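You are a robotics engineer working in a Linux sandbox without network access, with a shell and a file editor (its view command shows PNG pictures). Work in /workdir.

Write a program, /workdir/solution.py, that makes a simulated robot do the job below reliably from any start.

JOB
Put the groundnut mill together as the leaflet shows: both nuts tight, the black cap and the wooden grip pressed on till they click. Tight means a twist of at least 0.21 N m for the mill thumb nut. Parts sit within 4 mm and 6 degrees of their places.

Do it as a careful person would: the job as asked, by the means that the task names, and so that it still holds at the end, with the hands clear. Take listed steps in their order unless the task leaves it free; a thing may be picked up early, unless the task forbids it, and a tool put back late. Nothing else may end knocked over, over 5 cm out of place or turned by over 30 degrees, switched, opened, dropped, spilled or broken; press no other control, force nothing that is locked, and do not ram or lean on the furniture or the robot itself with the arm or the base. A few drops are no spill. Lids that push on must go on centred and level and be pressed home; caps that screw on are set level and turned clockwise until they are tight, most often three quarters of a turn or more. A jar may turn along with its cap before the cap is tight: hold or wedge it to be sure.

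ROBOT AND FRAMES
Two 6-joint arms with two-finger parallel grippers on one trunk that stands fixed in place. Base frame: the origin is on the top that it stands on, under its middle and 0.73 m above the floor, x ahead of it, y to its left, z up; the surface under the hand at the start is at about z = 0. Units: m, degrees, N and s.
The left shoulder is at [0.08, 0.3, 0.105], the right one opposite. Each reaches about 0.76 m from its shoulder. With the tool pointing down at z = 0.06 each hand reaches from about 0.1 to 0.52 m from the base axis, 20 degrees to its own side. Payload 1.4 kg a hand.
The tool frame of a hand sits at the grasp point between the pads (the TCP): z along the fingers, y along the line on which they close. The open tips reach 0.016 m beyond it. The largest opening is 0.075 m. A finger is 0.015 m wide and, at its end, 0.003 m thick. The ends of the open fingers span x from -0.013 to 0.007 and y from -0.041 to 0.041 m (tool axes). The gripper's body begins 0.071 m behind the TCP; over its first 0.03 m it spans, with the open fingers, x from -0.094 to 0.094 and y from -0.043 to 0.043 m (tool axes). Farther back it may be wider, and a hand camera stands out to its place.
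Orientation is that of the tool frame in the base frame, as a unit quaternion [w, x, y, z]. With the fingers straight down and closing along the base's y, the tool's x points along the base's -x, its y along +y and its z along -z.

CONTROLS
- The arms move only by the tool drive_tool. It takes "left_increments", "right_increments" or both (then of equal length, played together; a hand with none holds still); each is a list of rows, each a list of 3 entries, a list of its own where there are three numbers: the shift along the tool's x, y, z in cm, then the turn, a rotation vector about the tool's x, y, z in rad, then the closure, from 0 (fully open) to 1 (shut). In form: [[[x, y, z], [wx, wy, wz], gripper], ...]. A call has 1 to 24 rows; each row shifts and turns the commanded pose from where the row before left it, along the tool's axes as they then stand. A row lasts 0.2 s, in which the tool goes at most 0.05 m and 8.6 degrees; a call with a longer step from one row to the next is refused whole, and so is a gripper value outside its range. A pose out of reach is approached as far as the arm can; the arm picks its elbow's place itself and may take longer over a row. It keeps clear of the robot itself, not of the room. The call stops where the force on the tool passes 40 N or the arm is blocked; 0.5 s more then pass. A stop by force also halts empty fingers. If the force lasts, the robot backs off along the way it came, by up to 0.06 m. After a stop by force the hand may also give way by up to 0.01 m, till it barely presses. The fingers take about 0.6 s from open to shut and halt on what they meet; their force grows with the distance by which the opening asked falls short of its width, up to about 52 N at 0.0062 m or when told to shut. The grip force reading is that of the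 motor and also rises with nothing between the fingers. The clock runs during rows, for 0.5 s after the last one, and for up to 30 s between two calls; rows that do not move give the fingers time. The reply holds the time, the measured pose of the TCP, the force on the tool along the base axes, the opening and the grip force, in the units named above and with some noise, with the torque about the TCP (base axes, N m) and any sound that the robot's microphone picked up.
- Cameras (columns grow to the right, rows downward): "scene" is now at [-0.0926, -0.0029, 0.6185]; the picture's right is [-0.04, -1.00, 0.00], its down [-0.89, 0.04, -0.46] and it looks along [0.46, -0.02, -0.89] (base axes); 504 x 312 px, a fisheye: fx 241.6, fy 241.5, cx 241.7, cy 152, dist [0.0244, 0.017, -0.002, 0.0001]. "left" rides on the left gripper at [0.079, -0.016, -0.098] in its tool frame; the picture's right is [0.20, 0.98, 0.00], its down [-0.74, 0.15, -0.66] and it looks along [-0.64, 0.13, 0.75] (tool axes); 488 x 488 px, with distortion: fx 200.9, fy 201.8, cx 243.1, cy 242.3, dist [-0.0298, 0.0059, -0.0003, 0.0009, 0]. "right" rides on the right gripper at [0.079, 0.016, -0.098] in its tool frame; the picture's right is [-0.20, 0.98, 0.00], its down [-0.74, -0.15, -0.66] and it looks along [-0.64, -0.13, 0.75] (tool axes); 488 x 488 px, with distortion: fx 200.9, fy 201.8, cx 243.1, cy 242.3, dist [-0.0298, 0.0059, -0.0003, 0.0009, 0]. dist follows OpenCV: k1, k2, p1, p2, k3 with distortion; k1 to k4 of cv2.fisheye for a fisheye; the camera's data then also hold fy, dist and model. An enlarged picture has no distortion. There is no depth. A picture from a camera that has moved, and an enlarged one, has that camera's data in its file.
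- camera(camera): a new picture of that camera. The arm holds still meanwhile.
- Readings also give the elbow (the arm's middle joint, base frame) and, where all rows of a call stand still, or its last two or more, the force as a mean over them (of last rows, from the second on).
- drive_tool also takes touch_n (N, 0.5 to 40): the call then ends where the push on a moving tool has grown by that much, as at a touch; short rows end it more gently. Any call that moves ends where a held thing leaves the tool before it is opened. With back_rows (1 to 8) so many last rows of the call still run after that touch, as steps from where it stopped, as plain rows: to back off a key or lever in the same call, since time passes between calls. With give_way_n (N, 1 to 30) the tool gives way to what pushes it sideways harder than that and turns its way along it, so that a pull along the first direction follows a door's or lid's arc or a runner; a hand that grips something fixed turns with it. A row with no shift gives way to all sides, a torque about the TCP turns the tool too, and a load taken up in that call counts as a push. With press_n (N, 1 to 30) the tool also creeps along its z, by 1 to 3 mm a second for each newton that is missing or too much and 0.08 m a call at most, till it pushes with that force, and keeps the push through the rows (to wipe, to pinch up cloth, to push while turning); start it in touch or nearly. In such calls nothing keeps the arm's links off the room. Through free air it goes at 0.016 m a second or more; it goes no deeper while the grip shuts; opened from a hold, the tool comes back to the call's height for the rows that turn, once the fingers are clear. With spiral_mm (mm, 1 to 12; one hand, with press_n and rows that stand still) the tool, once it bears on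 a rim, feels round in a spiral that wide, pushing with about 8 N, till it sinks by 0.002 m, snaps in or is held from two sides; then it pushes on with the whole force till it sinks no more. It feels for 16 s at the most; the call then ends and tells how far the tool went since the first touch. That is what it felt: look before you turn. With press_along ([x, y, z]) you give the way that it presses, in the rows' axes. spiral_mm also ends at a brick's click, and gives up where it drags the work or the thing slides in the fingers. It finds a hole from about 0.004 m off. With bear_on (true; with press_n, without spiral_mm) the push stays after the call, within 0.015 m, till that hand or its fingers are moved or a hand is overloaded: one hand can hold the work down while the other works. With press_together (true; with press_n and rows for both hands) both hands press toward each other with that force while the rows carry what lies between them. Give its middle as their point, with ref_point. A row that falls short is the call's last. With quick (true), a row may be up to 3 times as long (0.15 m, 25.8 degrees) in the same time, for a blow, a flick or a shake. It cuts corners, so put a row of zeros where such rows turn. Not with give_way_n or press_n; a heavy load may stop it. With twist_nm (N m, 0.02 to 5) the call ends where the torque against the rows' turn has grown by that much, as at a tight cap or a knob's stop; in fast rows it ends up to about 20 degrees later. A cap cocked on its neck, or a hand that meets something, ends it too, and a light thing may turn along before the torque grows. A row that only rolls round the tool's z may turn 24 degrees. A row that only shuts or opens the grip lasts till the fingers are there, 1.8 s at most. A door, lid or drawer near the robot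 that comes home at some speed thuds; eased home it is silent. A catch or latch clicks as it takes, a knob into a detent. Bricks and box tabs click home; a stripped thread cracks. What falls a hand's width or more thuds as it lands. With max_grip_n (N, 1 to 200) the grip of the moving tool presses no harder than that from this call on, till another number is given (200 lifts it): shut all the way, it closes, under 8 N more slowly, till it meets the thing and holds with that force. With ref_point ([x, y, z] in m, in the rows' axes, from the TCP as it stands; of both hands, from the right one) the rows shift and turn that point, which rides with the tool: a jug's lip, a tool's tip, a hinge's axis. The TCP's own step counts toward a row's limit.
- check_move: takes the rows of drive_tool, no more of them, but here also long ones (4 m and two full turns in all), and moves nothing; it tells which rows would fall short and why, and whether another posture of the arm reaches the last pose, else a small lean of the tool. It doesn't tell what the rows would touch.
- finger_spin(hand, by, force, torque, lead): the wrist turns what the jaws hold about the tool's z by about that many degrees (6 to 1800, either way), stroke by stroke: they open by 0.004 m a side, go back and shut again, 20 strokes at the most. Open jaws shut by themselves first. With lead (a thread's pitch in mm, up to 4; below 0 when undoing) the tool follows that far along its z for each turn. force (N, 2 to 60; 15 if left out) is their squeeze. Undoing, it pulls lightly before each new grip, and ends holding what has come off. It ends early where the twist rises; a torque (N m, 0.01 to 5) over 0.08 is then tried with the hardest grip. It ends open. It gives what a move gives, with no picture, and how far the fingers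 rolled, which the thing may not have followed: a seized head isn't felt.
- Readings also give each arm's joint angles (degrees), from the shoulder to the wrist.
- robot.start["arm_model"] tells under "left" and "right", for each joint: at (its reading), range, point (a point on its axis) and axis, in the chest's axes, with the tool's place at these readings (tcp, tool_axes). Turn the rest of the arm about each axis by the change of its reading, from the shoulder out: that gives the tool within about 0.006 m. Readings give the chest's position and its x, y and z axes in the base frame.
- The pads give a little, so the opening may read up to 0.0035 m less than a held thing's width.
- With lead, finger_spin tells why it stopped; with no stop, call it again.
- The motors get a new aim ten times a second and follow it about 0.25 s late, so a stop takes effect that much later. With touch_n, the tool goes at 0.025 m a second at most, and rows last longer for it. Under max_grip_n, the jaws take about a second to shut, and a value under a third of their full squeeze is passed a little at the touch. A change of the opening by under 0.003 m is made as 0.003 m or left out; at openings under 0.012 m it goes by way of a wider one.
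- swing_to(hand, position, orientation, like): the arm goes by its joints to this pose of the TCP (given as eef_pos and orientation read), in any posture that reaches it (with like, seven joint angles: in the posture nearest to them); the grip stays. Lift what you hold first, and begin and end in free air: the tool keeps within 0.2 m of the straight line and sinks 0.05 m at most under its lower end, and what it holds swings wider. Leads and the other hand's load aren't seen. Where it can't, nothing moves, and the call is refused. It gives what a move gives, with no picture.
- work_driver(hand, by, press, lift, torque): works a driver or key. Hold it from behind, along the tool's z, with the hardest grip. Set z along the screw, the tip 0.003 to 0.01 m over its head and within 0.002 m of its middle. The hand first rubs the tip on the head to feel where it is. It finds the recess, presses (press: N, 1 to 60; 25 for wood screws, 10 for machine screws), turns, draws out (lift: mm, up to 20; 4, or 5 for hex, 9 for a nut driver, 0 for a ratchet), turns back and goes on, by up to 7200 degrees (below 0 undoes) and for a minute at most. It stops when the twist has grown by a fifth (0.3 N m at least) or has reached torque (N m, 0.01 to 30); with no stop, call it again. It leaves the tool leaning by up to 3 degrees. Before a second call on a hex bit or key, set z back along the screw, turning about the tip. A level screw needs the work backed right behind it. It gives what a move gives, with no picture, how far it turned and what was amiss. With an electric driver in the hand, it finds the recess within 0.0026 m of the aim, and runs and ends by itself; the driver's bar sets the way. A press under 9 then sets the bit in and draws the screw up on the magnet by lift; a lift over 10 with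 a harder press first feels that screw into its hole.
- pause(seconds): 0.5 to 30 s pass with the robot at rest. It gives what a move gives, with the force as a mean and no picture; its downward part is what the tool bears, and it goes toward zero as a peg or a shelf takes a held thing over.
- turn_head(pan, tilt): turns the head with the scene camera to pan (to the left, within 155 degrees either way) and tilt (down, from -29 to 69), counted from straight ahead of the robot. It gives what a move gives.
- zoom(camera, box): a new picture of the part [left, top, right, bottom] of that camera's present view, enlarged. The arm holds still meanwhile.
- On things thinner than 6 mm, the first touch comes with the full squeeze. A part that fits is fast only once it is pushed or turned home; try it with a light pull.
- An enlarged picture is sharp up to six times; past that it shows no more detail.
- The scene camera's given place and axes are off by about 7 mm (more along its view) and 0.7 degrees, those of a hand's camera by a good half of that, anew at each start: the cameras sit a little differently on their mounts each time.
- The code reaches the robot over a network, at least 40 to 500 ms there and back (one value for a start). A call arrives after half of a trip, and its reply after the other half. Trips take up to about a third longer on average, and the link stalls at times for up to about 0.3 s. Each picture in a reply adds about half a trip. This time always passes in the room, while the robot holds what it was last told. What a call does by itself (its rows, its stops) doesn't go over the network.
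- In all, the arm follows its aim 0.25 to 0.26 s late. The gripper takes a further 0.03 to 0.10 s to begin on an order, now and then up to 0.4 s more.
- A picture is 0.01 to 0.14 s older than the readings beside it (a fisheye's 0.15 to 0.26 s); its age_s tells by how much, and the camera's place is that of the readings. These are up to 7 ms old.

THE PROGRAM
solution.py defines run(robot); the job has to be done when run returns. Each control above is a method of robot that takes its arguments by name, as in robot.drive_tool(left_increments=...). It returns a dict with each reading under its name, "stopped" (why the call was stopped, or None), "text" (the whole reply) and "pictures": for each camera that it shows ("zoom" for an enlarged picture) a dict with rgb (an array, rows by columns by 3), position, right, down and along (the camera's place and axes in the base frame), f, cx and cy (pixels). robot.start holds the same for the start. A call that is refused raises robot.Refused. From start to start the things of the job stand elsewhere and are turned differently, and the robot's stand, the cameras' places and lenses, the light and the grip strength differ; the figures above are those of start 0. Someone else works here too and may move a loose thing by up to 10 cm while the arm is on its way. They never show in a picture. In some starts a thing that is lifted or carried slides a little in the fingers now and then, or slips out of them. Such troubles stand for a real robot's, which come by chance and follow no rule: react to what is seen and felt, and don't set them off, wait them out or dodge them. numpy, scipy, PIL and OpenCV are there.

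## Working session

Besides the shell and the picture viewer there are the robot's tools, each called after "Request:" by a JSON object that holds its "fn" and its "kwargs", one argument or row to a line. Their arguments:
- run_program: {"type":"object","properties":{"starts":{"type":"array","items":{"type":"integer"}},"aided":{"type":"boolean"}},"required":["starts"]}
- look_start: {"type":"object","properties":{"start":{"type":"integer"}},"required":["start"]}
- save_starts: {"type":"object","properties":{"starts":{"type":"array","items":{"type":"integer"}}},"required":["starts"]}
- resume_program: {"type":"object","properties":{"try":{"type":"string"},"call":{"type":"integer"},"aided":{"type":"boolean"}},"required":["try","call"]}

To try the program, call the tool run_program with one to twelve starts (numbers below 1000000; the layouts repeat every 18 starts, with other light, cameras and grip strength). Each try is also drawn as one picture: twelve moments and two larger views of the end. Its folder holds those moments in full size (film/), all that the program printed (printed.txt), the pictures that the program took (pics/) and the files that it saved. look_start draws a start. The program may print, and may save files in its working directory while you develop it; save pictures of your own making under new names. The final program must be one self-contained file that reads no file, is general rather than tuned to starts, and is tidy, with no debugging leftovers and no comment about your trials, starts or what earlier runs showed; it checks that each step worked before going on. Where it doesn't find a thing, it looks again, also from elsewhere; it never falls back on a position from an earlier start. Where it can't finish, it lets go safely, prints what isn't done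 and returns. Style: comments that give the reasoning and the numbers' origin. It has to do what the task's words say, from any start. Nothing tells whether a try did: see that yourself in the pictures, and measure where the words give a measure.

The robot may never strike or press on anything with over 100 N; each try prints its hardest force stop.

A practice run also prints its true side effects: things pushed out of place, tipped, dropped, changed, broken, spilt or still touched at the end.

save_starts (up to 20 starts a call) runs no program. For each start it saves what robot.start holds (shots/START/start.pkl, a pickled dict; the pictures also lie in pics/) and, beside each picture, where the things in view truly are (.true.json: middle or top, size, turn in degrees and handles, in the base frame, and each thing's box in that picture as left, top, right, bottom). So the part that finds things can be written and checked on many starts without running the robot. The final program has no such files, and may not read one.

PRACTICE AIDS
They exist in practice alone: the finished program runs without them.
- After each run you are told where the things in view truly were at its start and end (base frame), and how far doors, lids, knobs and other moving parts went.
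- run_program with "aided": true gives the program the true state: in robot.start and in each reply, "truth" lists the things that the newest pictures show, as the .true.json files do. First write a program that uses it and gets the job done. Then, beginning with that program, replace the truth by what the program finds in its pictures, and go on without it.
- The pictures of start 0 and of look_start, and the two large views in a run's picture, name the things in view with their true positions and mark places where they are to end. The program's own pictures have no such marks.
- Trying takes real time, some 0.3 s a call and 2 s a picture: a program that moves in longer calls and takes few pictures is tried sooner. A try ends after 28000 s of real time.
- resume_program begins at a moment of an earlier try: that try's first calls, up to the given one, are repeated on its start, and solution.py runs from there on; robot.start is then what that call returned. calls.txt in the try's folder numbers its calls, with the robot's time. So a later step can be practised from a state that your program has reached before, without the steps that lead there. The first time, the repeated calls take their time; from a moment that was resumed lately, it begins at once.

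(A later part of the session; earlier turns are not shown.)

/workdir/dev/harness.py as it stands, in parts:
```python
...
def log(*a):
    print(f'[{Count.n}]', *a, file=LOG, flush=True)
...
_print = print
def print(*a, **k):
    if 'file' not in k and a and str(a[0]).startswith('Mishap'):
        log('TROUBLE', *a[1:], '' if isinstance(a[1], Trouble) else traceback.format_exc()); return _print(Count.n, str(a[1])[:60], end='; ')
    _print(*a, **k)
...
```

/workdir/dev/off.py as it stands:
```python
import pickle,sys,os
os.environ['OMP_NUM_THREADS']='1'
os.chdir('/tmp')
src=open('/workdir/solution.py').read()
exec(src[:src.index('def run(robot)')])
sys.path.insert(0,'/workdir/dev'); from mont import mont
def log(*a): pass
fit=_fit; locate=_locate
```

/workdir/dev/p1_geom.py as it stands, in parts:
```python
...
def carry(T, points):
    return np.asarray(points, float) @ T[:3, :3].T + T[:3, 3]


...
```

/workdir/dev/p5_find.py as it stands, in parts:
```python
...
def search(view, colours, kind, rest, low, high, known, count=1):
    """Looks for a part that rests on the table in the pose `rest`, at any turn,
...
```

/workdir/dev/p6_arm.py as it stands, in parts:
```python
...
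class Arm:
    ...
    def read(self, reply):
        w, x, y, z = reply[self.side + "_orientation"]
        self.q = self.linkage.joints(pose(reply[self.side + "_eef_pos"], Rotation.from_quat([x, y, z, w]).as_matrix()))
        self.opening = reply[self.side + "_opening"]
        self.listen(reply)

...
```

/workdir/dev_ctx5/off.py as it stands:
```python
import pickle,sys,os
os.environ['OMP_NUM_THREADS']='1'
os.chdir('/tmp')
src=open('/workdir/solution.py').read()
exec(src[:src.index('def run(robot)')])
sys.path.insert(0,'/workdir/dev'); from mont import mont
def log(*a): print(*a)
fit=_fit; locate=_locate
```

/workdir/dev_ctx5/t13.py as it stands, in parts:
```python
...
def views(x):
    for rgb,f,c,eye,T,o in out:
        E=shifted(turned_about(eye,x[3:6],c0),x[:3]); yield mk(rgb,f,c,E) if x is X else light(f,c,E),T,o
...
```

```bash
cd /workdir/dev; W=190 ./lg 038_start30 174 235 'get_bearings|   sag|learn|  drive|travel|see_hold|see_lean' | head -40;  W=190 ./lg 038_start30 368 520 'get_bearings|   sag|learn|  drive|travel|see_hold|see_lean|PEG' | head -30; ./pic 038_start30 400 4 f0169_see_lean f0174_see_lean f0157_insp f0119_insp f0179_see_lean f0338_see_lean f0354_see_lean f0368_see_lean
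```

```text
[174] PEG [ 0.7 3.5 -0.07]
[174] OBS worm [ 0.38 -3.7 220.16] lean [0.18 1.33] yaw -30.1 TRUE [405, 70, 237] yaw 13 tilt 2
[179] PEG [ 1.75 3.18 -0.04]
[179] OBS worm [ 0.79 0.51 219.69] lean [-0.92 -0. ] yaw -30.0 TRUE [407, 74, 237] yaw 13 tilt 1
[181] PEG [ 0.02 2.41 -0.05]
[181] OBS worm [ 3.51 -0.43 216.58] lean [-1.03 0.3 ] yaw -30.0 TRUE [408, 72, 234] yaw 13 tilt 2
[183] PEG [ 0.62 2.12 -0.03]
[183] OBS worm [ 3.36 -0.37 219.21] lean [-1.19 0.12] yaw -30.0 TRUE [408, 72, 236] yaw 13 tilt 2
[188] PEG [ 1.36 1.78 -0.01]
[188] OBS worm [ 0.08 -1.88 219.38] lean [-0.35 0.8 ] yaw -30.3 TRUE [405, 71, 237] yaw 13 tilt 2
[190] PEG [ 0.3 2.3 -0.04]
[190] OBS worm [ 0.34 -0.73 219.11] lean [0.15 0.65] yaw -30.2 TRUE [405, 72, 236] yaw 13 tilt 1
[192] PEG [ 0.33 1.79 -0.03]
[192] OBS worm [ 2.36 -1.19 216.53] lean [-0.09 0.75] yaw -30.1 TRUE [407, 71, 234] yaw 13 tilt 2
[194] PEG [1.74 1.43 0.01]
[194] OBS worm [ 1.27 0.19 220.66] lean [-0.9 0.69] yaw -30.1 TRUE [407, 72, 238] yaw 13 tilt 2
[196] PEG [ 0.31 1.6 -0.02]
[196] OBS worm [ 3.34 -0.63 216.4 ] lean [-0.14 0.68] yaw -30.0 TRUE [408, 71, 234] yaw 13 tilt 2
[198] PEG [ 0.67 1.71 -0.02]
[198] OBS worm [ 1.5 0.41 219.82] lean [-0.74 0.92] yaw -30.0 TRUE [406, 73, 237] yaw 13 tilt 2
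[203] PEG [ 1.18 1.55 -0.01]
[203] OBS worm [ -0.01 0.39 220.07] lean [-0.21 -0.05] yaw -30.0 TRUE [405, 72, 237] yaw 13 tilt 1
[205] PEG [ 0.86 1.54 -0.01]
[205] OBS worm [ -1.45 0.42 219.16] lean [-0.29 0.01] yaw -30.2 TRUE [404, 72, 236] yaw 13 tilt 1
[207] PEG [ 0.1 1.62 -0.03]
[207] OBS worm [ 2.2 -2.07 216.54] lean [-0.54 -0.04] yaw -30.3 TRUE [406, 70, 234] yaw 13 tilt 1
[209] PEG [1.47 1.17 0. ]
[209] OBS worm [ 1.39 -1.93 220.18] lean [-1.12 0.1 ] yaw -30.5 TRUE [407, 70, 237] yaw 13 tilt 2
[214] PEG [ 0.87 1.37 -0.01]
[214] OBS worm [ 1.67 2.26 219.9 ] lean [-0.68 -0.06] yaw -30.0 TRUE [407, 74, 237] yaw 13 tilt 1
[217] PEG [ 1.15 1.32 -0.01]
[217] OBS worm [ -0.38 2.37 219.97] lean [-0.48 -0.19] yaw -30.2 TRUE [405, 74, 237] yaw 13 tilt 1
[219] PEG [ 0.41 1.33 -0.02]
[219] OBS worm [ 3.15 0.49 216.52] lean [-0.61 0.16] yaw -30.1 TRUE [407, 72, 234] yaw 13 tilt 1
[221] PEG [1.21 1.11 0. ]
[221] OBS worm [ 1.15 1.57 219. ] lean [-0.59 0.02] yaw -30.2 TRUE [406, 73, 237] yaw 13 tilt 1
[223] PEG [ 0.78 1.23 -0.01]
[223] OBS worm [ 0.14 -0.48 220.57] lean [-0.42 -0.11] yaw -30.5 TRUE [405, 71, 238] yaw 13 tilt 2
[225] PEG [ 0.48 1.19 -0.02]
[225] OBS worm [ 0.26 -0.3 216.4 ] lean [ 0.35 -0.36] yaw -30.5 TRUE [405, 71, 234] yaw 13 tilt 1
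[368] OBS worm [ 3.78 1.19 221.08] lean [ 0.65 -0.09] yaw 29.6 TRUE [400, 62, 234] yaw -19 tilt 1
[370] OBS worm [ 7.88 3.99 216.79] lean [1.82 1.42] yaw 29.6 TRUE [397, 58, 234] yaw -19 tilt 2
[374] OBS worm [ 1.42 -0.6 219.56] lean [0.11 0.22] yaw 30.1 TRUE [391, 52, 236] yaw -18 tilt 2
[376] OBS worm [ 4.41 1.04 214.44] lean [0.14 0.5 ] yaw 30.2 TRUE [391, 53, 231] yaw -18 tilt 2
[378] OBS worm [ 4.3 0.74 210.46] lean [0.56 0.74] yaw 30.2 TRUE [391, 53, 228] yaw -18 tilt 2
[380] OBS worm [ 0.89 -4.93 128.8 ] lean [0.11 0.59] yaw 29.4 TRUE [387, 52, 146] yaw -18 tilt 2
[380] LOWERED True -3.2
[384] RISE worm 0.7 sup 0.20 TRUE [247, -31, 17] yaw -143 tilt 0
[384] #### saved 5 cpu 83
[384] === TAKE hopper right merit 0.60 at [224.91 304.21 26.02] head 144 tilt 46 -> head 66 tilt 46 pt [19.73 44.31 40. ] twist 0 skew 0 SEAT
[387] sight hopper sup 0.76 d [-6.07 5.7 5.59] r [0.53 0.28 0.33]
[391] sight hopper sup 0.76 d [ 0.63 -0.68 0.69] r [-0.06 -0.01 -0.21]
[393] sight hopper sup 0.76 d [ 2.21 -0.27 -0.51] r [-0.09 0.06 -0.34]
[403] OBS hopper [ -3.88 -1.9 229.64] lean [ 0.29 -0.25] yaw 90.1 TRUE [405, 71, 255] yaw 90 tilt 0
[405] OBS hopper [ 2.2 1.97 152.95] lean [0.48 1.02] yaw 89.8 TRUE [409, 73, 179] yaw 90 tilt 1
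[410] OBS hopper [ 0.82 -0.37 156.26] lean [-0.34 -0.11] yaw 89.8 TRUE [407, 70, 182] yaw 90 tilt 1
[412] OBS hopper [ 0.07 -1.22 149.07] lean [0.19 0.64] yaw 89.6 TRUE [406, 70, 175] yaw 90 tilt 0
[414] OBS hopper [ 0.29 -0.56 146.05] lean [0.38 0.74] yaw 89.7 TRUE [407, 70, 172] yaw 90 tilt 1
[416] OBS hopper [-1.72 -1.25 95.16] lean [0.24 0.97] yaw 88.9 TRUE [406, 70, 121] yaw 90 tilt 1
[416] LOWERED True -0.8
[421] RISE hopper -0.1 sup 0.83 TRUE [406, 70, 120] yaw 90 tilt 0
[421] #### saved 6 cpu 92
[421] === TAKE bridge left merit 0.53 at [233.42 87.02 6.99] head -15 tilt 34 -> head -66 tilt 34 pt [0. 0. 8.] twist 15 skew 0 SEAT
[424] sight bridge sup 0.66 d [-0.8 2.18 1.73] r [ 0.48 -0.33 0.26]
[427] sight bridge sup 0.66 d [-0.03 -0.51 0.33] r [ 0.03 -0.09 -0.03]
[429] sight bridge sup 0.67 d [-0.34 0.09 -0.31] r [ 0.18 -0.04 -0.01]
[438] OBS bridge [ -1.87 -3.39 233.45] lean [0.14 0.38] yaw -76.5 TRUE [403, 67, 241] yaw 104 tilt 0
[442] OBS bridge [ 4.9 6.63 219.63] lean [ 0.21 -0.18] yaw -74.8 TRUE [406, 71, 227] yaw 106 tilt 0
[445] OBS bridge [ 1.09 -0.11 220.12] lean [-0.14 0.14] yaw -74.8 TRUE [401, 65, 227] yaw 106 tilt 0
[447] OBS bridge [ 0.93 0.99 212.19] lean [ 0.82 -0.56] yaw -74.7 TRUE [401, 65, 219] yaw 106 tilt 1
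6
```

View /tmp/m.png

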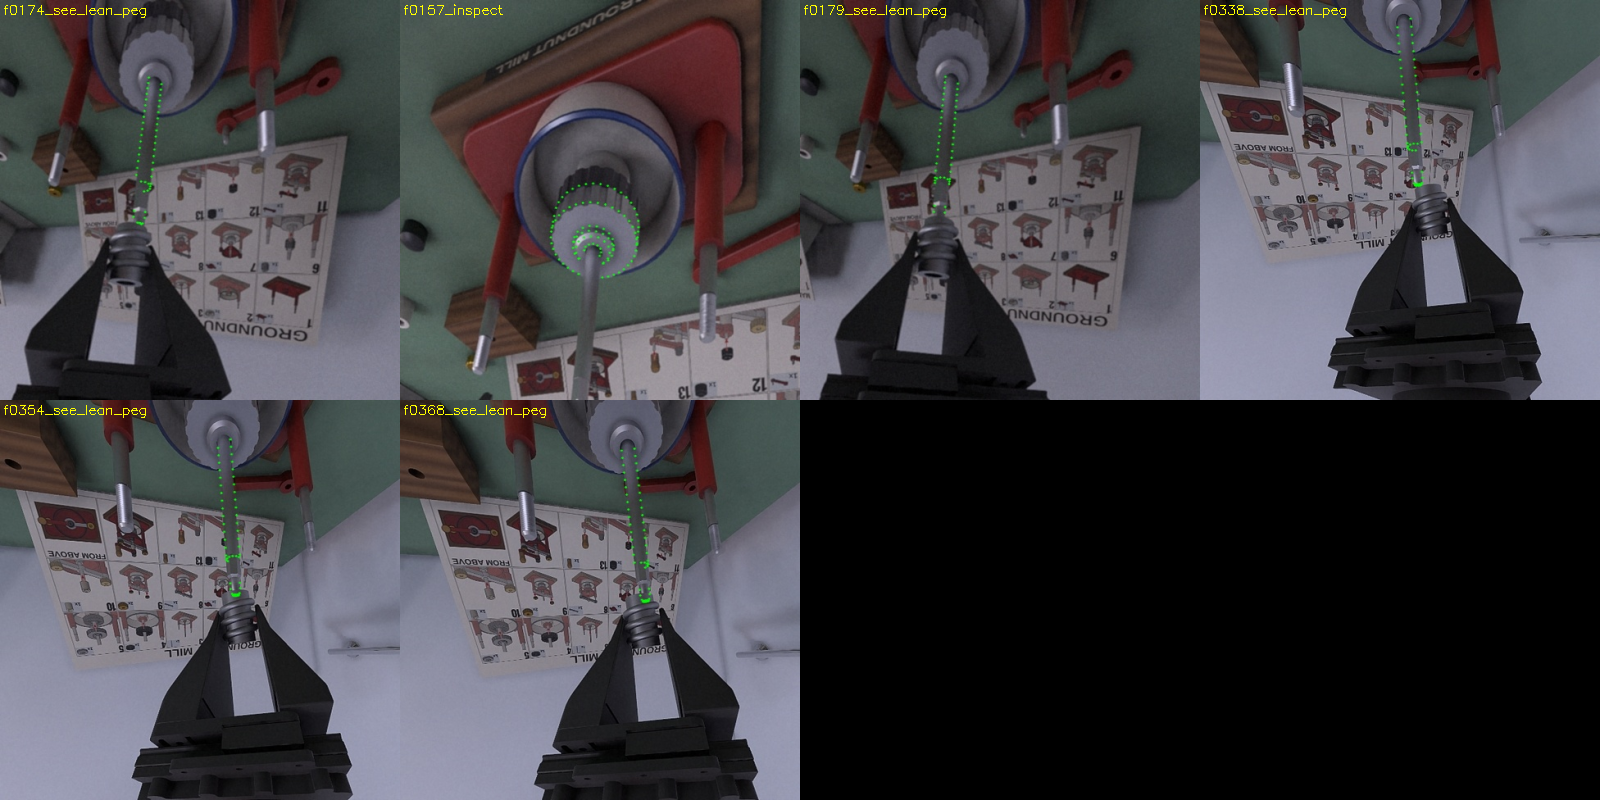

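```bash
cd /workdir/dev; cat vw.py; cat > t72.py <<'EOF'
exec(open('/workdir/dev/vw.py').read())
import glob
def load(run):
    out=[]; f=open(glob.glob('/workdir/runs/'+run)[0]+'/views.pkl','rb')
    while True:
        try: out.append(pickle.load(f))
        except EOFError: return out
V=load('038_start30')
last=None
for v in V:
    if v['who']=='see_lean' and 60<v['n']<385:
        t=[t for t in v['truth'] if t['name']=='mill spindle']
        if last is None and t: _print(t[0]); last=1
        _print(v['n'],'sup %.2f'%v['sup'],np.round(carry(v['T'],[0,0,.0935])*1000,1),np.round(carry(v['T'],[0,0,.187])*1000,1),[(np.round(np.array(x['centre'])*1000,1),x['tilt']) for x in t])
EOF
python t72.py | awk 'NR<30 || NR%3==0'
```

```text
exec(open('/workdir/dev/off.py').read())
def load(run):
    import glob
    f=open(glob.glob(f'/workdir/runs/{run}*/views.pkl')[0],'rb'); out=[]
    while True:
        try: d=pickle.load(f)
        except EOFError: return out
        out.append(d)
def mk(d):
    rgb=cv2.imdecode(d['png'],1); E=d['eye']
    return View(dict(rgb=rgb,f=d['focal'][0],fy=d['focal'][1],cx=d['centre'][0],cy=d['centre'][1],right=E[:3,0],down=E[:3,1],along=E[:3,2],position=E[:3,3]))
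def oth(d,drop=()):
    return [((KINDS[n].solids if n in KINDS else STAND) if isinstance(n,str) else hand_solids(n),X) for n,X in d['others'] if n not in drop]
{'name': 'mill spindle', 'centre': [0.405, 0.07, 0.124], 'size': [0.01, 0.01, 0.187], 'yaw': -70.0, 'tilt': 0, 'foot_top_z': [0.03, 0.217]}
115 sup 0.47 [409.3  70.1 123.5] [409.4  69.7 217. ] [(array([405.,  70., 124.]), 0)]
118 sup 0.45 [409.3  70.1 123.5] [409.4  69.6 217. ] [(array([405.,  70., 124.]), 0)]
120 sup 0.43 [409.3  70.  123.5] [409.4  69.4 217. ] [(array([405.,  70., 124.]), 0)]
144 sup 0.48 [409.3  70.3 123.5] [409.3  70.1 217. ] [(array([405.,  70., 124.]), 0)]
149 sup 0.49 [409.3  70.4 123.5] [409.4  70.3 217. ] [(array([405.,  70., 124.]), 0)]
151 sup 0.43 [409.   70.6 123.5] [408.7  70.7 217. ] [(array([405.,  70., 124.]), 0)]
174 sup 0.48 [409.6  72.3 123.5] [410.   74.2 216.9] [(array([408.,  71., 124.]), 2)]
179 sup 0.52 [410.1  72.1 123.5] [411.1  73.8 217. ] [(array([408.,  71., 124.]), 2)]
181 sup 0.47 [409.3  71.8 123.5] [409.3  73.1 216.9] [(array([409.,  70., 124.]), 3)]
183 sup 0.48 [409.6  71.7 123.5] [409.9  72.8 217. ] [(array([409.,  70., 124.]), 3)]
188 sup 0.48 [409.9  71.5 123.5] [410.7  72.4 217. ] [(array([409.,  70., 124.]), 3)]
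190 sup 0.49 [409.4  71.7 123.5] [409.6  73.  217. ] [(array([409.,  70., 124.]), 3)]
192 sup 0.49 [409.5  71.5 123.5] [409.6  72.5 217. ] [(array([409.,  69., 124.]), 3)]
194 sup 0.50 [410.1  71.3 123.5] [411.   72.1 217. ] [(array([409.,  70., 124.]), 3)]
196 sup 0.47 [409.4  71.4 123.5] [409.6  72.3 217. ] [(array([409.,  69., 124.]), 3)]
198 sup 0.49 [409.6  71.5 123.5] [410.   72.4 217. ] [(array([409.,  70., 124.]), 3)]
203 sup 0.49 [409.9  71.4 123.5] [410.5  72.2 217. ] [(array([409.,  70., 124.]), 3)]
205 sup 0.47 [409.7  71.4 123.5] [410.2  72.2 217. ] [(array([409.,  70., 124.]), 3)]
207 sup 0.46 [409.3  71.4 123.5] [409.4  72.3 217. ] [(array([409.,  69., 124.]), 3)]
209 sup 0.50 [410.   71.2 123.5] [410.8  71.8 217. ] [(array([409.,  69., 124.]), 3)]
214 sup 0.49 [409.7  71.3 123.5] [410.2  72.  217. ] [(array([409.,  69., 124.]), 3)]
217 sup 0.51 [409.8  71.3 123.5] [410.4  72.  217. ] [(array([409.,  69., 124.]), 3)]
219 sup 0.46 [409.5  71.3 123.5] [409.7  72.  217. ] [(array([409.,  69., 124.]), 3)]
221 sup 0.52 [409.9  71.2 123.5] [410.5  71.8 217. ] [(array([409.,  69., 124.]), 3)]
223 sup 0.49 [409.7  71.2 123.5] [410.1  71.9 217. ] [(array([409.,  69., 124.]), 3)]
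225 sup 0.45 [409.5  71.2 123.5] [409.8  71.9 217. ] [(array([409.,  69., 124.]), 3)]
234 sup 0.52 [412.   71.9 123.5] [415.1  73.3 216.9] [(array([409.,  69., 124.]), 3)]
239 sup 0.53 [411.9  72.1 123.4] [415.   73.8 216.9] [(array([409.,  69., 124.]), 3)]
243 sup 0.53 [411.7  72.5 123.4] [414.6  74.6 216.8] [(array([409.,  69., 124.]), 3)]
249 sup 0.51 [411.6  72.1 123.4] [414.3  73.9 216.9] [(array([409.,  69., 124.]), 3)]
258 sup 0.51 [411.4  71.4 123.5] [414.   72.3 216.9] [(array([408.,  68., 124.]), 3)]
268 sup 0.51 [411.2  71.6 123.5] [413.5  72.7 216.9] [(array([408.,  68., 124.]), 3)]
278 sup 0.49 [410.7  71.7 123.5] [412.5  72.9 216.9] [(array([408.,  68., 124.]), 3)]
287 sup 0.52 [410.8  71.6 123.5] [412.6  72.7 216.9] [(array([408.,  68., 124.]), 3)]
295 sup 0.52 [410.6  71.3 123.5] [412.2  72.  217. ] [(array([408.,  67., 124.]), 3)]
307 sup 0.47 [410.5  71.5 123.5] [411.9  72.5 216.9] [(array([408.,  67., 124.]), 3)]
343 sup 0.47 [411.8  68.4 123.5] [414.6  65.9 216.9] [(array([408.,  68., 124.]), 3)]
354 sup 0.45 [410.   68.2 123.4] [410.8  65.5 216.9] [(array([404.,  67., 124.]), 2)]
361 sup 0.53 [410.5  68.6 123.5] [411.8  66.3 217. ] [(array([403.,  67., 124.]), 3)]
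370 sup 0.52 [410.6  69.3 123.6] [412.2  67.7 217. ] [(array([404.,  68., 124.]), 2)]
378 sup 0.58 [410.   68.7 123.5] [410.8  66.5 216.9] [(array([404.,  67., 124.]), 2)]
```

```bash
cd /workdir/dev; cat > stats.py <<'EOF'
import re,glob,sys,numpy as np,collections
np.set_printoptions(linewidth=200,suppress=True,precision=1)
MID={'bowl':17,'spindle':93.5,'lower burr':7.5,'upper burr':10.5,'worm':17,'hopper':26,'bridge':7,'nut':9.5,'collar':15,'cap':10,'grip':28}
rise=collections.defaultdict(list); err=collections.defaultdict(list); lean=[]
for d in sorted(sum((glob.glob('/workdir/runs/'+a+'*') for a in sys.argv[1:]),[])):
    L=open(d+'/log.txt').read().split('\n'); peg=np.zeros(3); head=0; stand=None
    for l in L:
        n=l.split(']')[0][1:]
        m=re.search(r"TRUTH .*'mill stand', \[(\d+), (-?\d+)",l)
        if m and stand is None: stand=np.array([int(m[1]),int(m[2]),0.])
        m=re.search(r'RISE (.*?) (-?[\d.]+) sup ([\d.]+)',l)
        if m: rise[m[1]].append(float(m[3]))
        m=re.search(r'=== TAKE.*-> head (-?\d+) tilt (\d+)',l)
        if m: head=np.radians(int(m[1])); tilt=int(m[2])
        m=re.search(r'PEG \[(.*)\]',l)
        if m: peg=np.array(m[1].split(),float)
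        m=re.search(r'OBS (.*?) \[(.*?)\] lean \[(.*?)\].*TRUE (.*)',l)
        if m:
            if m[1] in MID and m[4] and stand is not None:
                est=np.array(m[2].split(),float)+peg+MID[m[1]]*np.r_[np.radians(np.array(m[3].split(),float)),1]
                e=min((est+stand-np.array(t.split(','),float) for t in re.findall(r'\[(.*?)\]',m[4])),key=np.linalg.norm)
                err[m[1]].append((e@[np.cos(head),np.sin(head),0],e@[-np.sin(head),np.cos(head),0],e[2],d[-11:],n,tilt))
            peg=np.zeros(3)
for k,v in rise.items(): print('RISE',k,len(v),np.sort(v)[:6]*100,np.median(v))
for k,v in err.items():
    e=np.array([x[:3] for x in v]); bad=collections.OrderedDict()
    for x in v:
        if np.abs(x[:3]).max()>3: bad.setdefault(x[3],[]).append(x)
    print(k,len(v),'med',np.median(e,0),'mad',1.5*np.median(np.abs(e-np.median(e,0)),0),' | '.join(f"{r} n{len(b)} @{b[0][4]} t{b[0][5]} {np.array(max(b,key=lambda x:np.abs(x[:3]).max())[:3])}" for r,b in bad.items()))
EOF
python stats.py 036 038
```

```text
RISE bowl 18 [83. 83. 84. 84. 85. 85.] 0.855
RISE spindle 16 [51. 52. 54. 57. 58. 58.] 0.6
RISE lower burr 15 [44. 47. 49. 50. 56. 56.] 0.59
RISE upper burr 15 [41. 45. 50. 55. 58. 59.] 0.62
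RISE worm 15 [20. 35. 36. 54. 59. 61.] 0.68
RISE hopper 14 [75. 75. 78. 80. 81. 81.] 0.82
RISE bridge 14 [73. 74. 74. 76. 77. 77.] 0.78
RISE nut 84 [43. 49. 50. 51. 51. 52.] 0.675
RISE collar 14 [41. 45. 55. 57. 64. 65.] 0.66
RISE crank 12 [35. 35. 36. 36. 36. 39.] 0.4
RISE cap 12 [34. 61. 66. 72. 73. 77.] 0.775
RISE grip 13 [14. 21. 23. 27. 29. 30.] 0.3
```

```bash
cd /workdir/dev; cat > t73.py <<'EOF'
exec(open('/workdir/dev/vw.py').read())
import glob
for d in sorted(glob.glob('/workdir/runs/03[68]*')):
    V=load(d.split('/')[-1]+'/.')  if 0 else None
    f=open(d+'/views.pkl','rb'); out=[]; last=None
    while True:
        try: v=pickle.load(f)
        except EOFError: break
        if v['who']=='see_hold' and v['name'] in('lower burr','upper burr','worm','bridge'):
            t=[t for t in v['truth'] if t['name']=='mill spindle']
            if t and t[0]['centre'][2]>0.12:
                k=(v['name'][:3],t[0]['tilt'])
                if k!=last: out.append('%s:%d'%k); last=k
    _print(d[-11:],' '.join(out))
EOF
python t73.py; W=200 ./lg 038_start29 670 885 'get_bearings|   sag|learn|  drive|see_lean|PEG|travel|see_hold|see_handle|reconsider' | cut -c1-170 | head -70
```

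```text
036_start10 low:0 upp:0 wor:0 wor:1 bri:1 bri:0
036_start14 low:0 low:1 upp:1 upp:0 wor:1 wor:2 bri:1 bri:0
036_start15 low:0 low:1 upp:2 upp:3 wor:3 wor:2 wor:3 bri:2 bri:1 bri:0
036_start16 low:0 upp:0 wor:2 wor:1 wor:2 bri:1 bri:0
/036_start2 low:0 low:2 upp:0 upp:1 wor:0 wor:1 bri:0 bri:1 bri:0
/036_start3 low:0 upp:2 upp:3 wor:0 wor:2 bri:0 bri:1 bri:0
/036_start4 low:0 low:1 upp:0 upp:1 wor:2 wor:1
/036_start8 low:0 upp:0 upp:1 wor:1 bri:1 bri:0
038_start18 low:0 upp:0 upp:1 wor:2 wor:3 bri:1 bri:0
038_start19 low:0 low:2 upp:2 upp:1 wor:2 wor:1 wor:0 wor:2 bri:1 bri:0
038_start24 low:0 upp:0 upp:2 wor:3 bri:2 bri:1 bri:0
038_start25 
038_start27 low:0 low:2 upp:2 upp:3 upp:2 wor:2 bri:0 bri:1 bri:0
038_start29 low:0 low:2 upp:1 upp:3 wor:1 wor:3 wor:0 wor:1 wor:3 wor:1 bri:0
038_start30 low:0 upp:0 wor:2 wor:3 wor:2 wor:3 wor:1 wor:2 wor:3 wor:2 bri:2 bri:1 bri:0
038_start31 low:0 low:1 upp:0 wor:3 wor:2 bri:1 bri:0
038_start32 
038_start35 
[671] sight grip sup 0.84 d [-0.58 -1.13 4.7 ] r [ 0.17 0.45 -0.22]
[673] sight grip sup 0.83 d [-1.16 1.08 -0.71] r [0.21 0.56 0.3 ]
[675] sight grip sup 0.62 d [-0.13 0.33 -1.33] r [-0. -0.02 0.29]
[687] TROUBLE the grip has slipped out of the fingers 
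[693] HANDLE [ 13.69 -76.5 39.73] [-0.08 3.37 0.5 ] [407, -28, 209] yaw -89 tilt 3
[700] SURVEY [406.46 6.09] [('holder', [447, -286]), ('grip', [243, -33])]
[700] TRUTH [('paste bowl', [405, 20, 47], 0), ('mill spindle', [406, 19, 124], 1), ('lower burr', [406, 20, 70], 0), ('upper burr', [406, 20, 88], 0), ('feed worm', [405
[700] === TAKE grip right merit 0.81 at [243.42 -32.86 13.37] head 168 tilt 29 -> head -21 tilt 58 pt [ 0. 0. 20.] twist 0 skew 0 SEAT
[704] sight grip sup 0.84 d [-1.96 0.82 4.74] r [0.17 0.8 0.12]
[706] sight grip sup 0.85 d [ 0.89 0.06 -1.25] r [ 0.2 0.91 -0.05]
[708] sight grip sup 0.57 d [-0.49 0.92 -4.74] r [-0.03 -0.12 -0.29]
[724] OBS grip [ -4.68 -87.17 248.06] lean [ 0.49 -0.94] yaw -11.7 TRUE [406, -71, 276] yaw -166 tilt 2
[732] see_peg crank sup 0.59 d [ 0.46 -0.08 -0.3 ] r [ 0.88 -0.55 2.32]
[732] see_peg crank sup 0.59 d [ 0.47 -0.07 -0.3 ] r [ 0.9 -0.56 2.33]
[732] OBS grip [ -2.71 -92.55 239.63] lean [-0.42 -1.02] yaw -8.3 TRUE [411, -77, 263] yaw -165 tilt 2
[736] see_peg crank sup 0.59 d [-0.45 -0.06 -0.44] r [ 0.44 -1.26 2.65]
[736] see_peg crank sup 0.59 d [-0.45 -0.06 -0.44] r [ 0.45 -1.25 2.66]
[736] OBS grip [ 0.66 -94.58 235.9 ] lean [-0.7 -0.26] yaw -10.2 TRUE [414, -79, 259] yaw -167 tilt 1
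[739] see_peg crank sup 0.58 d [-0.45 -0.02 -0.59] r [ 0.13 -1.12 2.51]
[739] see_peg crank sup 0.58 d [-0.45 -0.02 -0.59] r [ 0.13 -1.12 2.51]
[739] OBS grip [ -0.42 -94.2 233.74] lean [-0.66 0.17] yaw -10.6 TRUE [413, -78, 257] yaw -167 tilt 1
[742] see_peg crank sup 0.62 d [-0.15 0.3 -0.63] r [ 0.18 -0.51 2.16]
[742] see_peg crank sup 0.62 d [-0.15 0.3 -0.63] r [ 0.18 -0.51 2.16]
[742] OBS grip [ -1.33 -92.02 231.85] lean [1.18 4.27] yaw -15.5 TRUE [416, -78, 251] yaw -168 tilt 1
[744] see_peg crank sup 0.58 d [-0.4 0.24 -0.43] r [ 0.69 -0.86 3.05]
[744] see_peg crank sup 0.58 d [-0.39 0.24 -0.43] r [ 0.69 -0.86 3.05]
[744] OBS grip [ -1.88 -95.04 233.22] lean [-0.04 2.55] yaw -13.2 TRUE [415, -79, 254] yaw -168 tilt 1
[748] see_peg crank sup 0.58 d [-0.47 0.34 -0.33] r [ 0.8 -0.69 3.03]
[748] see_peg crank sup 0.58 d [-0.49 0.34 -0.33] r [ 0.82 -0.68 3.08]
[748] OBS grip [ -0.43 -93.24 234.74] lean [ 0.01 -0.75] yaw -10.0 TRUE [416, -79, 256] yaw -165 tilt 3
[750] see_peg crank sup 0.60 d [-0.52 0.42 -0.28] r [ 1.44 -0.67 4.71]
[750] see_peg crank sup 0.60 d [-0.53 0.42 -0.28] r [ 1.44 -0.67 4.72]
[750] OBS grip [ 0.04 -94.45 230.92] lean [-0.2 0.17] yaw -10.6 TRUE [419, -79, 251] yaw -166 tilt 2
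[752] see_peg crank sup 0.58 d [-0.67 0.23 -0.54] r [ 1.29 -0.98 5.48]
[752] see_peg crank sup 0.58 d [-0.67 0.23 -0.54] r [ 1.29 -0.98 5.49]
[752] OBS grip [ 0.52 -94.64 234.06] lean [-1.52 -1.14] yaw -9.7 TRUE [419, -79, 255] yaw -166 tilt 2
[755] see_peg crank sup 0.58 d [-0.67 0.16 -0.77] r [ 1.01 -1.09 5.54]
[755] see_peg crank sup 0.58 d [-0.67 0.16 -0.77] r [ 1.01 -1.09 5.54]
[755] OBS grip [ 0.33 -93.13 234.78] lean [0.94 0.45] yaw -10.6 TRUE [420, -78, 256] yaw -167 tilt 2
[757] see_peg crank sup 0.60 d [-0.76 0.15 -0.72] r [ 1.69 -1.03 7.22]
[757] see_peg crank sup 0.60 d [-0.77 0.15 -0.72] r [ 1.69 -1.04 7.22]
[757] OBS grip [ 0.97 -92.79 230.94] lean [0.74 1.14] yaw -11.2 TRUE [423, -77, 251] yaw -167 tilt 2
[759] see_peg crank sup 0.58 d [-0.54 0.12 -1.03] r [ 1.31 -1.12 7.66]
[759] see_peg crank sup 0.58 d [-0.54 0.12 -1.03] r [ 1.32 -1.12 7.67]
[759] OBS grip [ -1.59 -95.31 232.18] lean [0.66 0.46] yaw -10.9 TRUE [422, -79, 253] yaw -167 tilt 2
[765] see_peg crank sup 0.58 d [-0.62 -0.07 -1.05] r [ 1.18 -1.21 8. ]
[765] see_peg crank sup 0.50 d [-0.45 0.36 -1.01] r [ 0.44 -1.03 6.04]
[765] OBS grip [ -2.16 -95.26 234.72] lean [0.81 0.42] yaw -10.7 TRUE [421, -79, 256] yaw -167 tilt 2
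[767] see_peg crank sup 0.62 d [-0.49 0.21 -0.94] r [ 1.35 -0.97 7.86]
[767] see_peg crank sup 0.62 d [-0.5 0.22 -0.93] r [ 1.34 -0.97 7.84]
[767] OBS grip [ -1.04 -94.1 231.04] lean [1.27 2.07] yaw -11.8 TRUE [423, -78, 251] yaw -168 tilt 3
[769] see_peg crank sup 0.57 d [-0.66 0.49 -1.09] r [ 1.01 -1.3 8.3 ]
[769] see_peg crank sup 0.57 d [-0.66 0.49 -1.08] r [ 1.01 -1.29 8.29]
[769] OBS grip [ 0.8 -94.36 232.92] lean [0.45 0.51] yaw -10.6 TRUE [424, -77, 255] yaw -168 tilt 2
[771] see_peg crank sup 0.60 d [-0.99 0.08 -1.01] r [ 1.06 -1.17 8.99]
[771] see_peg crank sup 0.48 d [-0.93 -0.2 -0.91] r [-0.07 -1.25 6.2 ]
[771] OBS grip [ -1.96 -91.85 235.27] lean [0.48 0.9 ] yaw -10.6 TRUE [423, -76, 256] yaw -167 tilt 2
[773] see_peg crank sup 0.62 d [-0.67 0.07 -1.03] r [ 0.99 -1.19 8.98]
[773] see_peg crank sup 0.46 d [-1.2 -0.74 -0.7 ] r [-1.17 -1.2 2.61]
[773] OBS grip [ -4.37 -92.15 227.92] lean [1.17 1.8 ] yaw -11.1 TRUE [421, -76, 249] yaw -167 tilt 3
[775] see_peg crank sup 0.62 d [-0.64 0.04 -0.98] r [ 0.94 -1.11 9.3 ]
[775] see_peg crank sup 0.49 d [-0.91 -0.49 -0.73] r [-1.17 -1.24 2.58]
[775] OBS grip [ -5.25 -92.47 223.05] lean [1.69 2.22] yaw -11.4 TRUE [421, -75, 244] yaw -167 tilt 3
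[777] OBS grip [ 14.98 -92.03 199.83] lean [-0.57 -0.35] yaw -9.0 TRUE [425, -74, 228] yaw -165 tilt 3
[777] LOWERED True -6.7
[781] RISE grip 4.9 sup 0.30 TRUE [425, -75, 227] yaw -165 tilt 5
[781] === TAKE grip right merit 0.98 at [405.62 -87.9 237.38] head 19 tilt 58 -> head 19 tilt 58 pt [ 0. 0. 20.] twist 0 skew 0 SEAT
[783] sight grip sup 0.77 d [19.64 -3.18 -8.26] r [3.69 0.82 0. ]
[785] sight grip sup 0.73 d [-1.26 3.73 -1.91] r [0.37 0.16 0.02]
[786] TROUBLE the fingertips do not find the table 
```

```bash
cd /workdir/dev; grep -m1 TRUTH ../runs/038_start29/log.txt | cut -c1-900;  W=200 ./lg 038_start29 777 882 'get_bearings|   sag|learn|see_lean|PEG|travel|see_hold|see_handle|reconsider' | cut -c1-190 | head -75
```

```text
[14] TRUTH [('paste bowl', [411, 241, 17], 0), ('mill spindle', [448, -272, 100], 0), ('lower burr', [181, -175, 8], 0), ('upper burr', [244, -279, 11], 0), ('feed worm', [298, -104, 17], 0), ('mill hopper', [186, 196, 26], 0), ('bridge bar', [144, 39, 7], 0), ('spacer collar', [299, 37, 15], 0), ('mill crank', [527, 59, 21], 0), ('mill thumb nut', [469, -146, 10], 0), ('mill thumb nut', [371, -267, 10], 0), ('spindle cap', [547, -59, 10], 0), ('crank grip', [238, -24, 14], 87)]
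[777] OBS grip [ 14.98 -92.03 199.83] lean [-0.57 -0.35] yaw -9.0 TRUE [425, -74, 228] yaw -165 tilt 3
[777] LOWERED True -6.7
[778] drive r 1 [415.7 -62.9 232.2] F [0 1 0] M [-0.05 0.03 -0.07] o 41.8 g 0 
[779] drive r 5 [414.2 -63.6 268.2] F [-3 -5 -5] M [ 0.09 -0.09 -0.08] o 41.8 g 0 
[780] drive r 23 [355.3 -16. 268.8] F [4 4 6] M [-0.09 0.04 -0.07] o 41.8 g 0 
[781] RISE grip 4.9 sup 0.30 TRUE [425, -75, 227] yaw -165 tilt 5
[781] === TAKE grip right merit 0.98 at [405.62 -87.9 237.38] head 19 tilt 58 -> head 19 tilt 58 pt [ 0. 0. 20.] twist 0 skew 0 SEAT
[782] drive r 18 [394.7 -68.5 331.6] F [2 2 2] M [-0.09 0.07 0.08] o 41.8 g 0 
[783] sight grip sup 0.77 d [19.64 -3.18 -8.26] r [3.69 0.82 0. ]
[784] drive r 6 [414.9 -77.2 289.7] F [4 4 5] M [-0.07 0.09 -0.11] o 41.8 g 0 
[785] sight grip sup 0.73 d [-1.26 3.73 -1.91] r [0.37 0.16 0.02]
[786] drive r 24 {'touch_n': 10} [434.3 -65.7 220.5] F [-1 -2 -2] M [ 0.07 -0.08 0.01] o 41.8 g 0 24 (right hand): the force on the tool changed by as much as was asked heard: pop 
[786] TROUBLE the fingertips do not find the table 
[787] drive r 6 [388. -82.1 233.4] F [4 3 2] M [ 0.03 -0.1 0.1 ] o 41.8 g 0 
[788] drive r 23 [375.4 -18.6 254.4] F [-6 -4 -6] M [ 0.12 -0.01 0. ] o 41.8 g 0 
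[789] RISE grip 0.7 sup 0.23 TRUE [440, -72, 226] yaw -166 tilt 5
[790] drive r 5 [352.6 -13.3 266.5] F [ 1 -1 -3] M [ 0.07 -0.03 0.06] o 41.8 g 0 
[792] HANDLE [ -7.54 -87.74 51.98] [ 0.79 5.43 20.03] [422, -26, 207] yaw -69 tilt 5
[792] FORK right 6 astray 20 head 75 tilt 46
[793] drive r 24 [437.9 -72.5 292.8] F [-7 -1 -7] M [-0.01 -0.07 -0.1 ] o 41.8 g 0 
[794] drive r 1 [436.9 -73. 292.1] F [-8 -2 -8] M [-0.06 -0.08 -0.07] o 49.9 g 0 
[796] drive r 3 [437.3 -71.2 271.1] F [8 2 5] M [-0.13 -0.01 -0.04] o 49.9 g 0 
[797] drive r 2 [437.8 -71.2 272.2] F [8 2 6] M [-0.12 0. -0.02] o 49.9 g 0 
[798] drive r 2 [436.8 -71. 273.2] F [7 2 6] M [-0.09 0.01 -0.02] o 49.9 g 0 
[800] drive r 3 [435.1 -72.7 256.5] F [8 2 6] M [-0.08 0.09 -0.07] o 49.9 g 0 
[801] drive r 2 [435.4 -71.1 256.5] F [-3 0 -5] M [-0.05 0.11 -0.07] o 49.9 g 0 
[802] drive r 2 [435.4 -71.1 256.6] F [-3 -1 -3] M [-0.07 0.09 -0.04] o 49.9 g 0 
[803] drive r 2 [436.1 -70.9 257.1] F [3 1 3] M [-0.1 0.07 -0.07] o 49.9 g 0 
[805] drive r 2 [436.5 -70.4 257.1] F [1 0 2] M [-0.07 0.06 -0.03] o 49.9 g 0 
[806] drive r 2 [437. -69.6 256.6] F [2 1 2] M [-0.07 0.08 -0.05] o 49.9 g 0 
[807] drive r 2 [436. -69.1 254.8] F [-4 -1 -3] M [-0.08 0.01 0.01] o 49.9 g 0 
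[808] drive r 7 {'touch_n': 20} [400.7 -75.3 254.6] F [7 1 5] M [0. 0.09 0.08] o 30.8 g 0 
[810] HANDLE [13.39 -1.84 23.51] [2.29 4.33 0.41] [407, -28, 207] yaw -89 tilt 5
[811] drive r 1 [400. -74.9 255.1] F [6 0 5] M [-0.02 0.06 0.11] o 49.9 g 0 
[812] drive r 5 [400.6 -75.6 290.4] F [-6 -1 -6] M [ 0.05 -0.09 0.07] o 49.9 g 0 
[813] drive r 22 [349.2 -9.1 268. ] F [5 5 6] M [-0.04 0.08 0.04] o 49.9 g 0 
[815] HANDLE [ 18.26 -77.87 35.42] [1.21 5.42 0.77] [407, -29, 207] yaw -89 tilt 5
[816] drive r 24 [429.6 -94.9 319.1] F [5 2 2] M [-0.02 0.17 -0.11] o 49.9 g 0 
[817] drive r 20 [ 356.6 -144.7 227.2] F [-1 2 4] M [ 0.01 0.16 -0.08] o 49.9 g 0 
[818] drive r 1 [ 354.8 -144.2 230.2] F [ 4 -1 -2] M [ 0.04 -0.07 -0.01] o 74.8 g 0 
[820] HANDLE [ 9.03 5.11 75.66] [-0.21 6.29 1.06] [407, -29, 207] yaw -89 tilt 5
[821] drive r 4 [ 372.1 -121.5 225.7] F [-4 -1 0] M [ 0.01 -0.06 0.12] o 74.8 g 0 
[822] drive r 2 [ 371.1 -122. 229.5] F [ 0 1 -2] M [ 0.07 -0.03 -0.05] o 74.8 g 0 
[824] HANDLE [ 2.51 -0.39 48.51] [-0.01 5.69 0.9 ] [407, -29, 207] yaw -89 tilt 5
[825] drive r 3 [ 376.8 -112.8 231.9] F [-4 -2 -1] M [ 0.03 -0.05 0.1 ] o 74.8 g 0 
[826] drive r 2 [ 377. -112.2 231.2] F [-2 -2 1] M [0.01 0. 0.07] o 74.8 g 0 
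[827] drive r 2 [ 376.8 -112.3 231.5] F [ 4 0 -2] M [ 0.01 -0.03 0.05] o 74.8 g 0 
[828] drive r 2 [ 376.8 -112.2 231.4] F [ 4 -1 -2] M [ 0.01 -0.05 0.09] o 74.8 g 0 
[830] HANDLE [-0.72 0.28 37.96] [-0.03 5.76 1. ] [407, -29, 207] yaw -89 tilt 5
[831] drive r 3 [ 377.8 -103.3 230.2] F [-4 -2 0] M [-0.02 -0.01 0.03] o 74.8 g 0 
[833] HANDLE [ 1.6 -1.16 29.8 ] [-0. 5.65 0.96] [407, -29, 207] yaw -89 tilt 5
[834] drive r 3 [381.4 -93.4 234. ] F [-5 -2 -1] M [-0.03 -0.06 0.12] o 74.8 g 0 
[836] HANDLE [ 3.02 1.19 18.81] [-0.05 5.38 1.37] [407, -28, 207] yaw -89 tilt 5
[837] drive r 3 [387.1 -86.5 231.4] F [-5 -5 2] M [-0.11 0.12 0.11] o 74.8 g 0 
[839] HANDLE [-0.02 -1.3 11.86] [-0.22 5.36 1.99] [407, -29, 207] yaw -88 tilt 5
[840] drive r 1 [388.4 -85.9 231.9] F [-1 -3 1] M [-0.13 -0.01 0.08] o 70.2 g 58 heard: snap
[842] HANDLE [-0.27 -0.91 11.99] [-0.27 5.26 2.27] [408, -28, 207] yaw -88 tilt 6
[843] drive r 3 [385.6 -86. 232.2] F [ 6 -1 -3] M [-0.13 -0.13 0. ] o 70.2 g 58 
[844] drive r 1 [385. -86.4 233.1] F [ 4 0 -2] M [ 0.09 -0.06 -0.06] o 75.0 g 0 
[845] drive r 7 [ 368.1 -125.4 224.4] F [ 4 1 -1] M [ 0.04 0.03 -0.03] o 75.0 g 0 
[845] === TAKE cap left merit 0.61 at [406.46 6.09 214.5 ] head -41 tilt 39 -> head -41 tilt 39 pt [ 0. 0. 11.] twist 0 skew 0 SEAT
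[846] drive r 23 [ 300.3 -294.5 545. ] F [-2 -1 -5] M [-0.07 -0.11 0.05] o 75.0 g 0 
[847] drive l 17 [394.5 14.1 276.8] F [-5 6 -6] M [-0.07 -0.07 -0.09] o 40.0 g 0 
[848] sight cap sup 0.43 d [ 2.6 -4.25 -0.68] r [ 0.58 -0.25 -0.04]
[848] sight cap sup 0.48 d [ 2.01 -3.95 -0.21] r [ 0.79 -0.47 0.05]
[848] sight cap sup 0.39 d [ 2.3 -4.15 -0.61] r [ 0.42 -0.1 0.01]
[849] drive l 3 [400.9 4.4 263.8] F [-4 5 -6] M [-0.14 -0.04 0.02] o 40.0 g 0 
[850] drive l 2 [400.5 6.2 261.2] F [-5 4 -6] M [-0.13 0.02 0.02] o 40.0 g 0 
[851] sight cap sup 0.46 d [-0.55 1.39 -0.05] r [ 0.16 -0.14 0.07]
[851] sight cap sup 0.46 d [-0.89 1.55 -0.09] r [ 0.14 -0.18 -0.09]
[851] sight cap sup 0.41 d [-0.3 1.2 -0.02] r [ 0.19 -0.05 0.08]
[852] drive l 4 {'touch_n': 25} [401.5 4.8 239. ] F [ 7 -5 4] M [ 0.07 0.07 -0.11] o 40.0 g 0 
[853] sight cap sup 0.46 d [-0.6 1. 0.9] r [ 0.45 -0.33 -0.04]
[853] sight cap sup 0.43 d [-1.36 1.48 0.88] r [ 0.16 -0.29 -0.04]
[853] sight cap sup 0.40 d [0.02 0.61 0.89] r [ 0.4 -0.19 0.03]
```

```bash
cd /workdir/dev; W=200 ./lg 038_start29 854 945 'get_bearings|   sag|learn|see_lean|PEG|travel|see_hold|see_handle|reconsider' | cut -c1-190 | head -42; grep -n "heard" ../runs/038_start29/log.txt | sed 's/.*\] *drive/drive/; s/  */ /g' | awk '{print $NF}' | tr '\n' ' '; ./pic 038_start29 420 4 f0708_sight f0724_see_hold f0732_see_hold f0750_see_hold f0767_see_hold f0777_see_hold f0781_insp f0879
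```

```text
[854] drive l 2 [399.4 7.3 235.9] F [-1 1 -3] M [ 0.02 0.06 -0.07] o 40.0 g 0 
[855] drive l 2 [400. 7.9 236.1] F [ 3 -3 2] M [ 0.02 0.05 -0.07] o 40.0 g 0 
[856] drive l 1 [400.3 8.5 236.6] F [ 5 -5 5] M [0.09 0.04 0. ] o 20.9 g 58 
[857] OBS cap [ 1.45 -2.55 207.29] lean [ 2.41 -2.89] yaw -40.3 TRUE [406, 18, 219] yaw -28 tilt 1
[858] drive l 3 {'touch_n': 12} [397.9 10.8 237. ] F [ 4 -5 5] M [0.08 0.01 0.07] o 20.9 g 58 
[859] OBS cap [ -2.77 0.48 208.04] lean [-0.27 0.86] yaw -40.6 TRUE [404, 19, 218] yaw -28 tilt 4
[859] LOWERED True 1.5
[860] drive l 3 [397.6 11. 235.4] F [ 2 -3 6] M [0.1 0.04 0.04] o 20.9 g 58 
[861] drive l 3 [397.2 10.1 232.8] F [-4 2 6] M [0.1 0.01 0.05] o 20.7 g 58 
[862] drive l 3 [396.9 10.5 230.4] F [-4 3 14] M [0.08 0.04 0.02] o 20.7 g 58 
[863] drive l 3 [396.6 11. 226.9] F [-1 2 19] M [0.1 0.07 0.03] o 20.7 g 58 
[864] drive l 3 [397.1 10.8 222.1] F [-2 1 21] M [0.07 0. 0.03] o 20.7 g 58 
[865] drive l 3 [396. 9.4 220.3] F [ 0 0 32] M [ 0.14 0.09 -0.01] o 20.7 g 58 
[866] drive l 3 [395.5 8.9 218.7] F [-2 4 36] M [0.09 0.12 0. ] o 20.7 g 58 
[867] drive l 3 [399.8 8.8 232. ] F [-5 4 15] M [ 0.19 0.25 -0.01] o 20.7 g 58 3 (left hand): the force on the tool passed its limit at 41 N (the readings are from after the stop) 
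[868] drive l 5 [400.7 10.2 233. ] F [-2 -1 13] M [0.23 0.16 0.07] o 20.7 g 58 
[869] OBS cap [ 0.13 -0.35 206.58] lean [-0.07 1.56] yaw -40.7 TRUE [407, 18, 217] yaw -28 tilt 4
[870] drive l 3 [400. 9.3 225.5] F [-4 3 18] M [0.08 0.05 0.06] o 20.7 g 57 
[871] drive l 3 [398.3 10.1 220.2] F [-3 2 33] M [0.18 0.11 0.03] o 20.7 g 58 
[872] drive l 3 [400.9 9.4 230.6] F [-3 3 15] M [0.25 0.16 0.01] o 20.7 g 58 3 (left hand): the force on the tool passed its limit at 45 N (the readings are from after the stop) 
[873] drive l 5 [400.8 9.5 233.6] F [-6 4 2] M [0.07 0.02 0. ] o 20.7 g 58 
[874] OBS cap [ 0.41 -0.21 207.09] lean [-0.05 1.51] yaw -41.2 TRUE [407, 18, 217] yaw -29 tilt 4
[875] drive l 3 [399.3 10. 222.1] F [-6 4 21] M [0.06 0.08 0.02] o 20.7 g 58 
[876] drive l 3 [400.6 9.4 232.1] F [-4 5 14] M [0.24 0.21 0.04] o 20.7 g 58 3 (left hand): the force on the tool passed its limit at 43 N (the readings are from after the stop) 
[877] drive l 5 [401.3 10.2 233.4] F [ 0 -2 12] M [0.16 0.15 0.05] o 20.7 g 58 
[878] OBS cap [ 0.19 -0.29 206.61] lean [0.13 1.49] yaw -41.2 TRUE [407, 18, 217] yaw -29 tilt 4
[879] drive l 1 [401.2 9.9 236.2] F [-1 -1 0] M [0. 0.04 0. ] o 39.6 g 0 left hand out of reach, approached as far as the arm can: row 1 (row 1: the arm can't take that pose from this postur
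[880] drive l 4 [397.4 14.4 241.1] F [-3 2 -5] M [-0.06 -0.07 -0.02] o 39.6 g 0 
[880] TROUBLE the grip does not click 
[881] drive l 3 [395.9 15.8 259.8] F [-6 4 -6] M [-0.03 -0.09 0.04] o 39.6 g 0 
[882] drive l 7 [349.2 55.6 266.6] F [ 2 -2 3] M [-0.04 -0.08 -0.06] o 39.6 g 0 
[884] HANDLE [-92.36 -71.2 99.91] [ 1.39 3.37 -0.54] [407, -28, 207] yaw -88 tilt 5
[885] drive l 20 [296.9 306.4 530.3] F [ 0 -2 4] M [0.07 0.1 0.06] o 39.6 g 0 
[886] drive r 24 [ 377.6 -148.1 231.1] F [-1 2 3] M [ 0.07 0.14 -0.05] o 75.0 g 0 
[887] drive r 3 [ 369.8 -145.6 227.5] F [ 5 -1 -2] M [ 0.05 -0.04 -0.07] o 75.0 g 0 
[889] HANDLE [ 7.75 0.76 71.86] [0.27 5.4 1.66] [407, -28, 207] yaw -88 tilt 5
[890] drive r 4 [ 380.8 -123.7 223. ] F [ 2 -1 -2] M [-0.04 0.02 0.05] o 75.0 g 0 
[891] drive r 2 [ 381.7 -125.6 225.7] F [ 1 -2 -4] M [ 0. -0.05 0.01] o 75.0 g 0 
[893] HANDLE [ 0.9 -0.5 49.16] [0.27 5.18 1.89] [407, -28, 207] yaw -88 tilt 5
[894] drive r 3 [ 382.9 -115.7 227.9] F [ 1 -3 -5] M [ 0. -0.03 0.1 ] o 75.0 g 0 
[895] drive r 2 [ 383.4 -114.3 226.9] F [-6 -1 1] M [-0.08 0.05 0.08] o 75.0 g 0 
[896] drive r 2 [ 383.6 -114.4 227.8] F [ 0 0 -1] M [-0.05 0.04 0.1 ] o 75.0 g 0 
snap pop pop snap snap 7
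```

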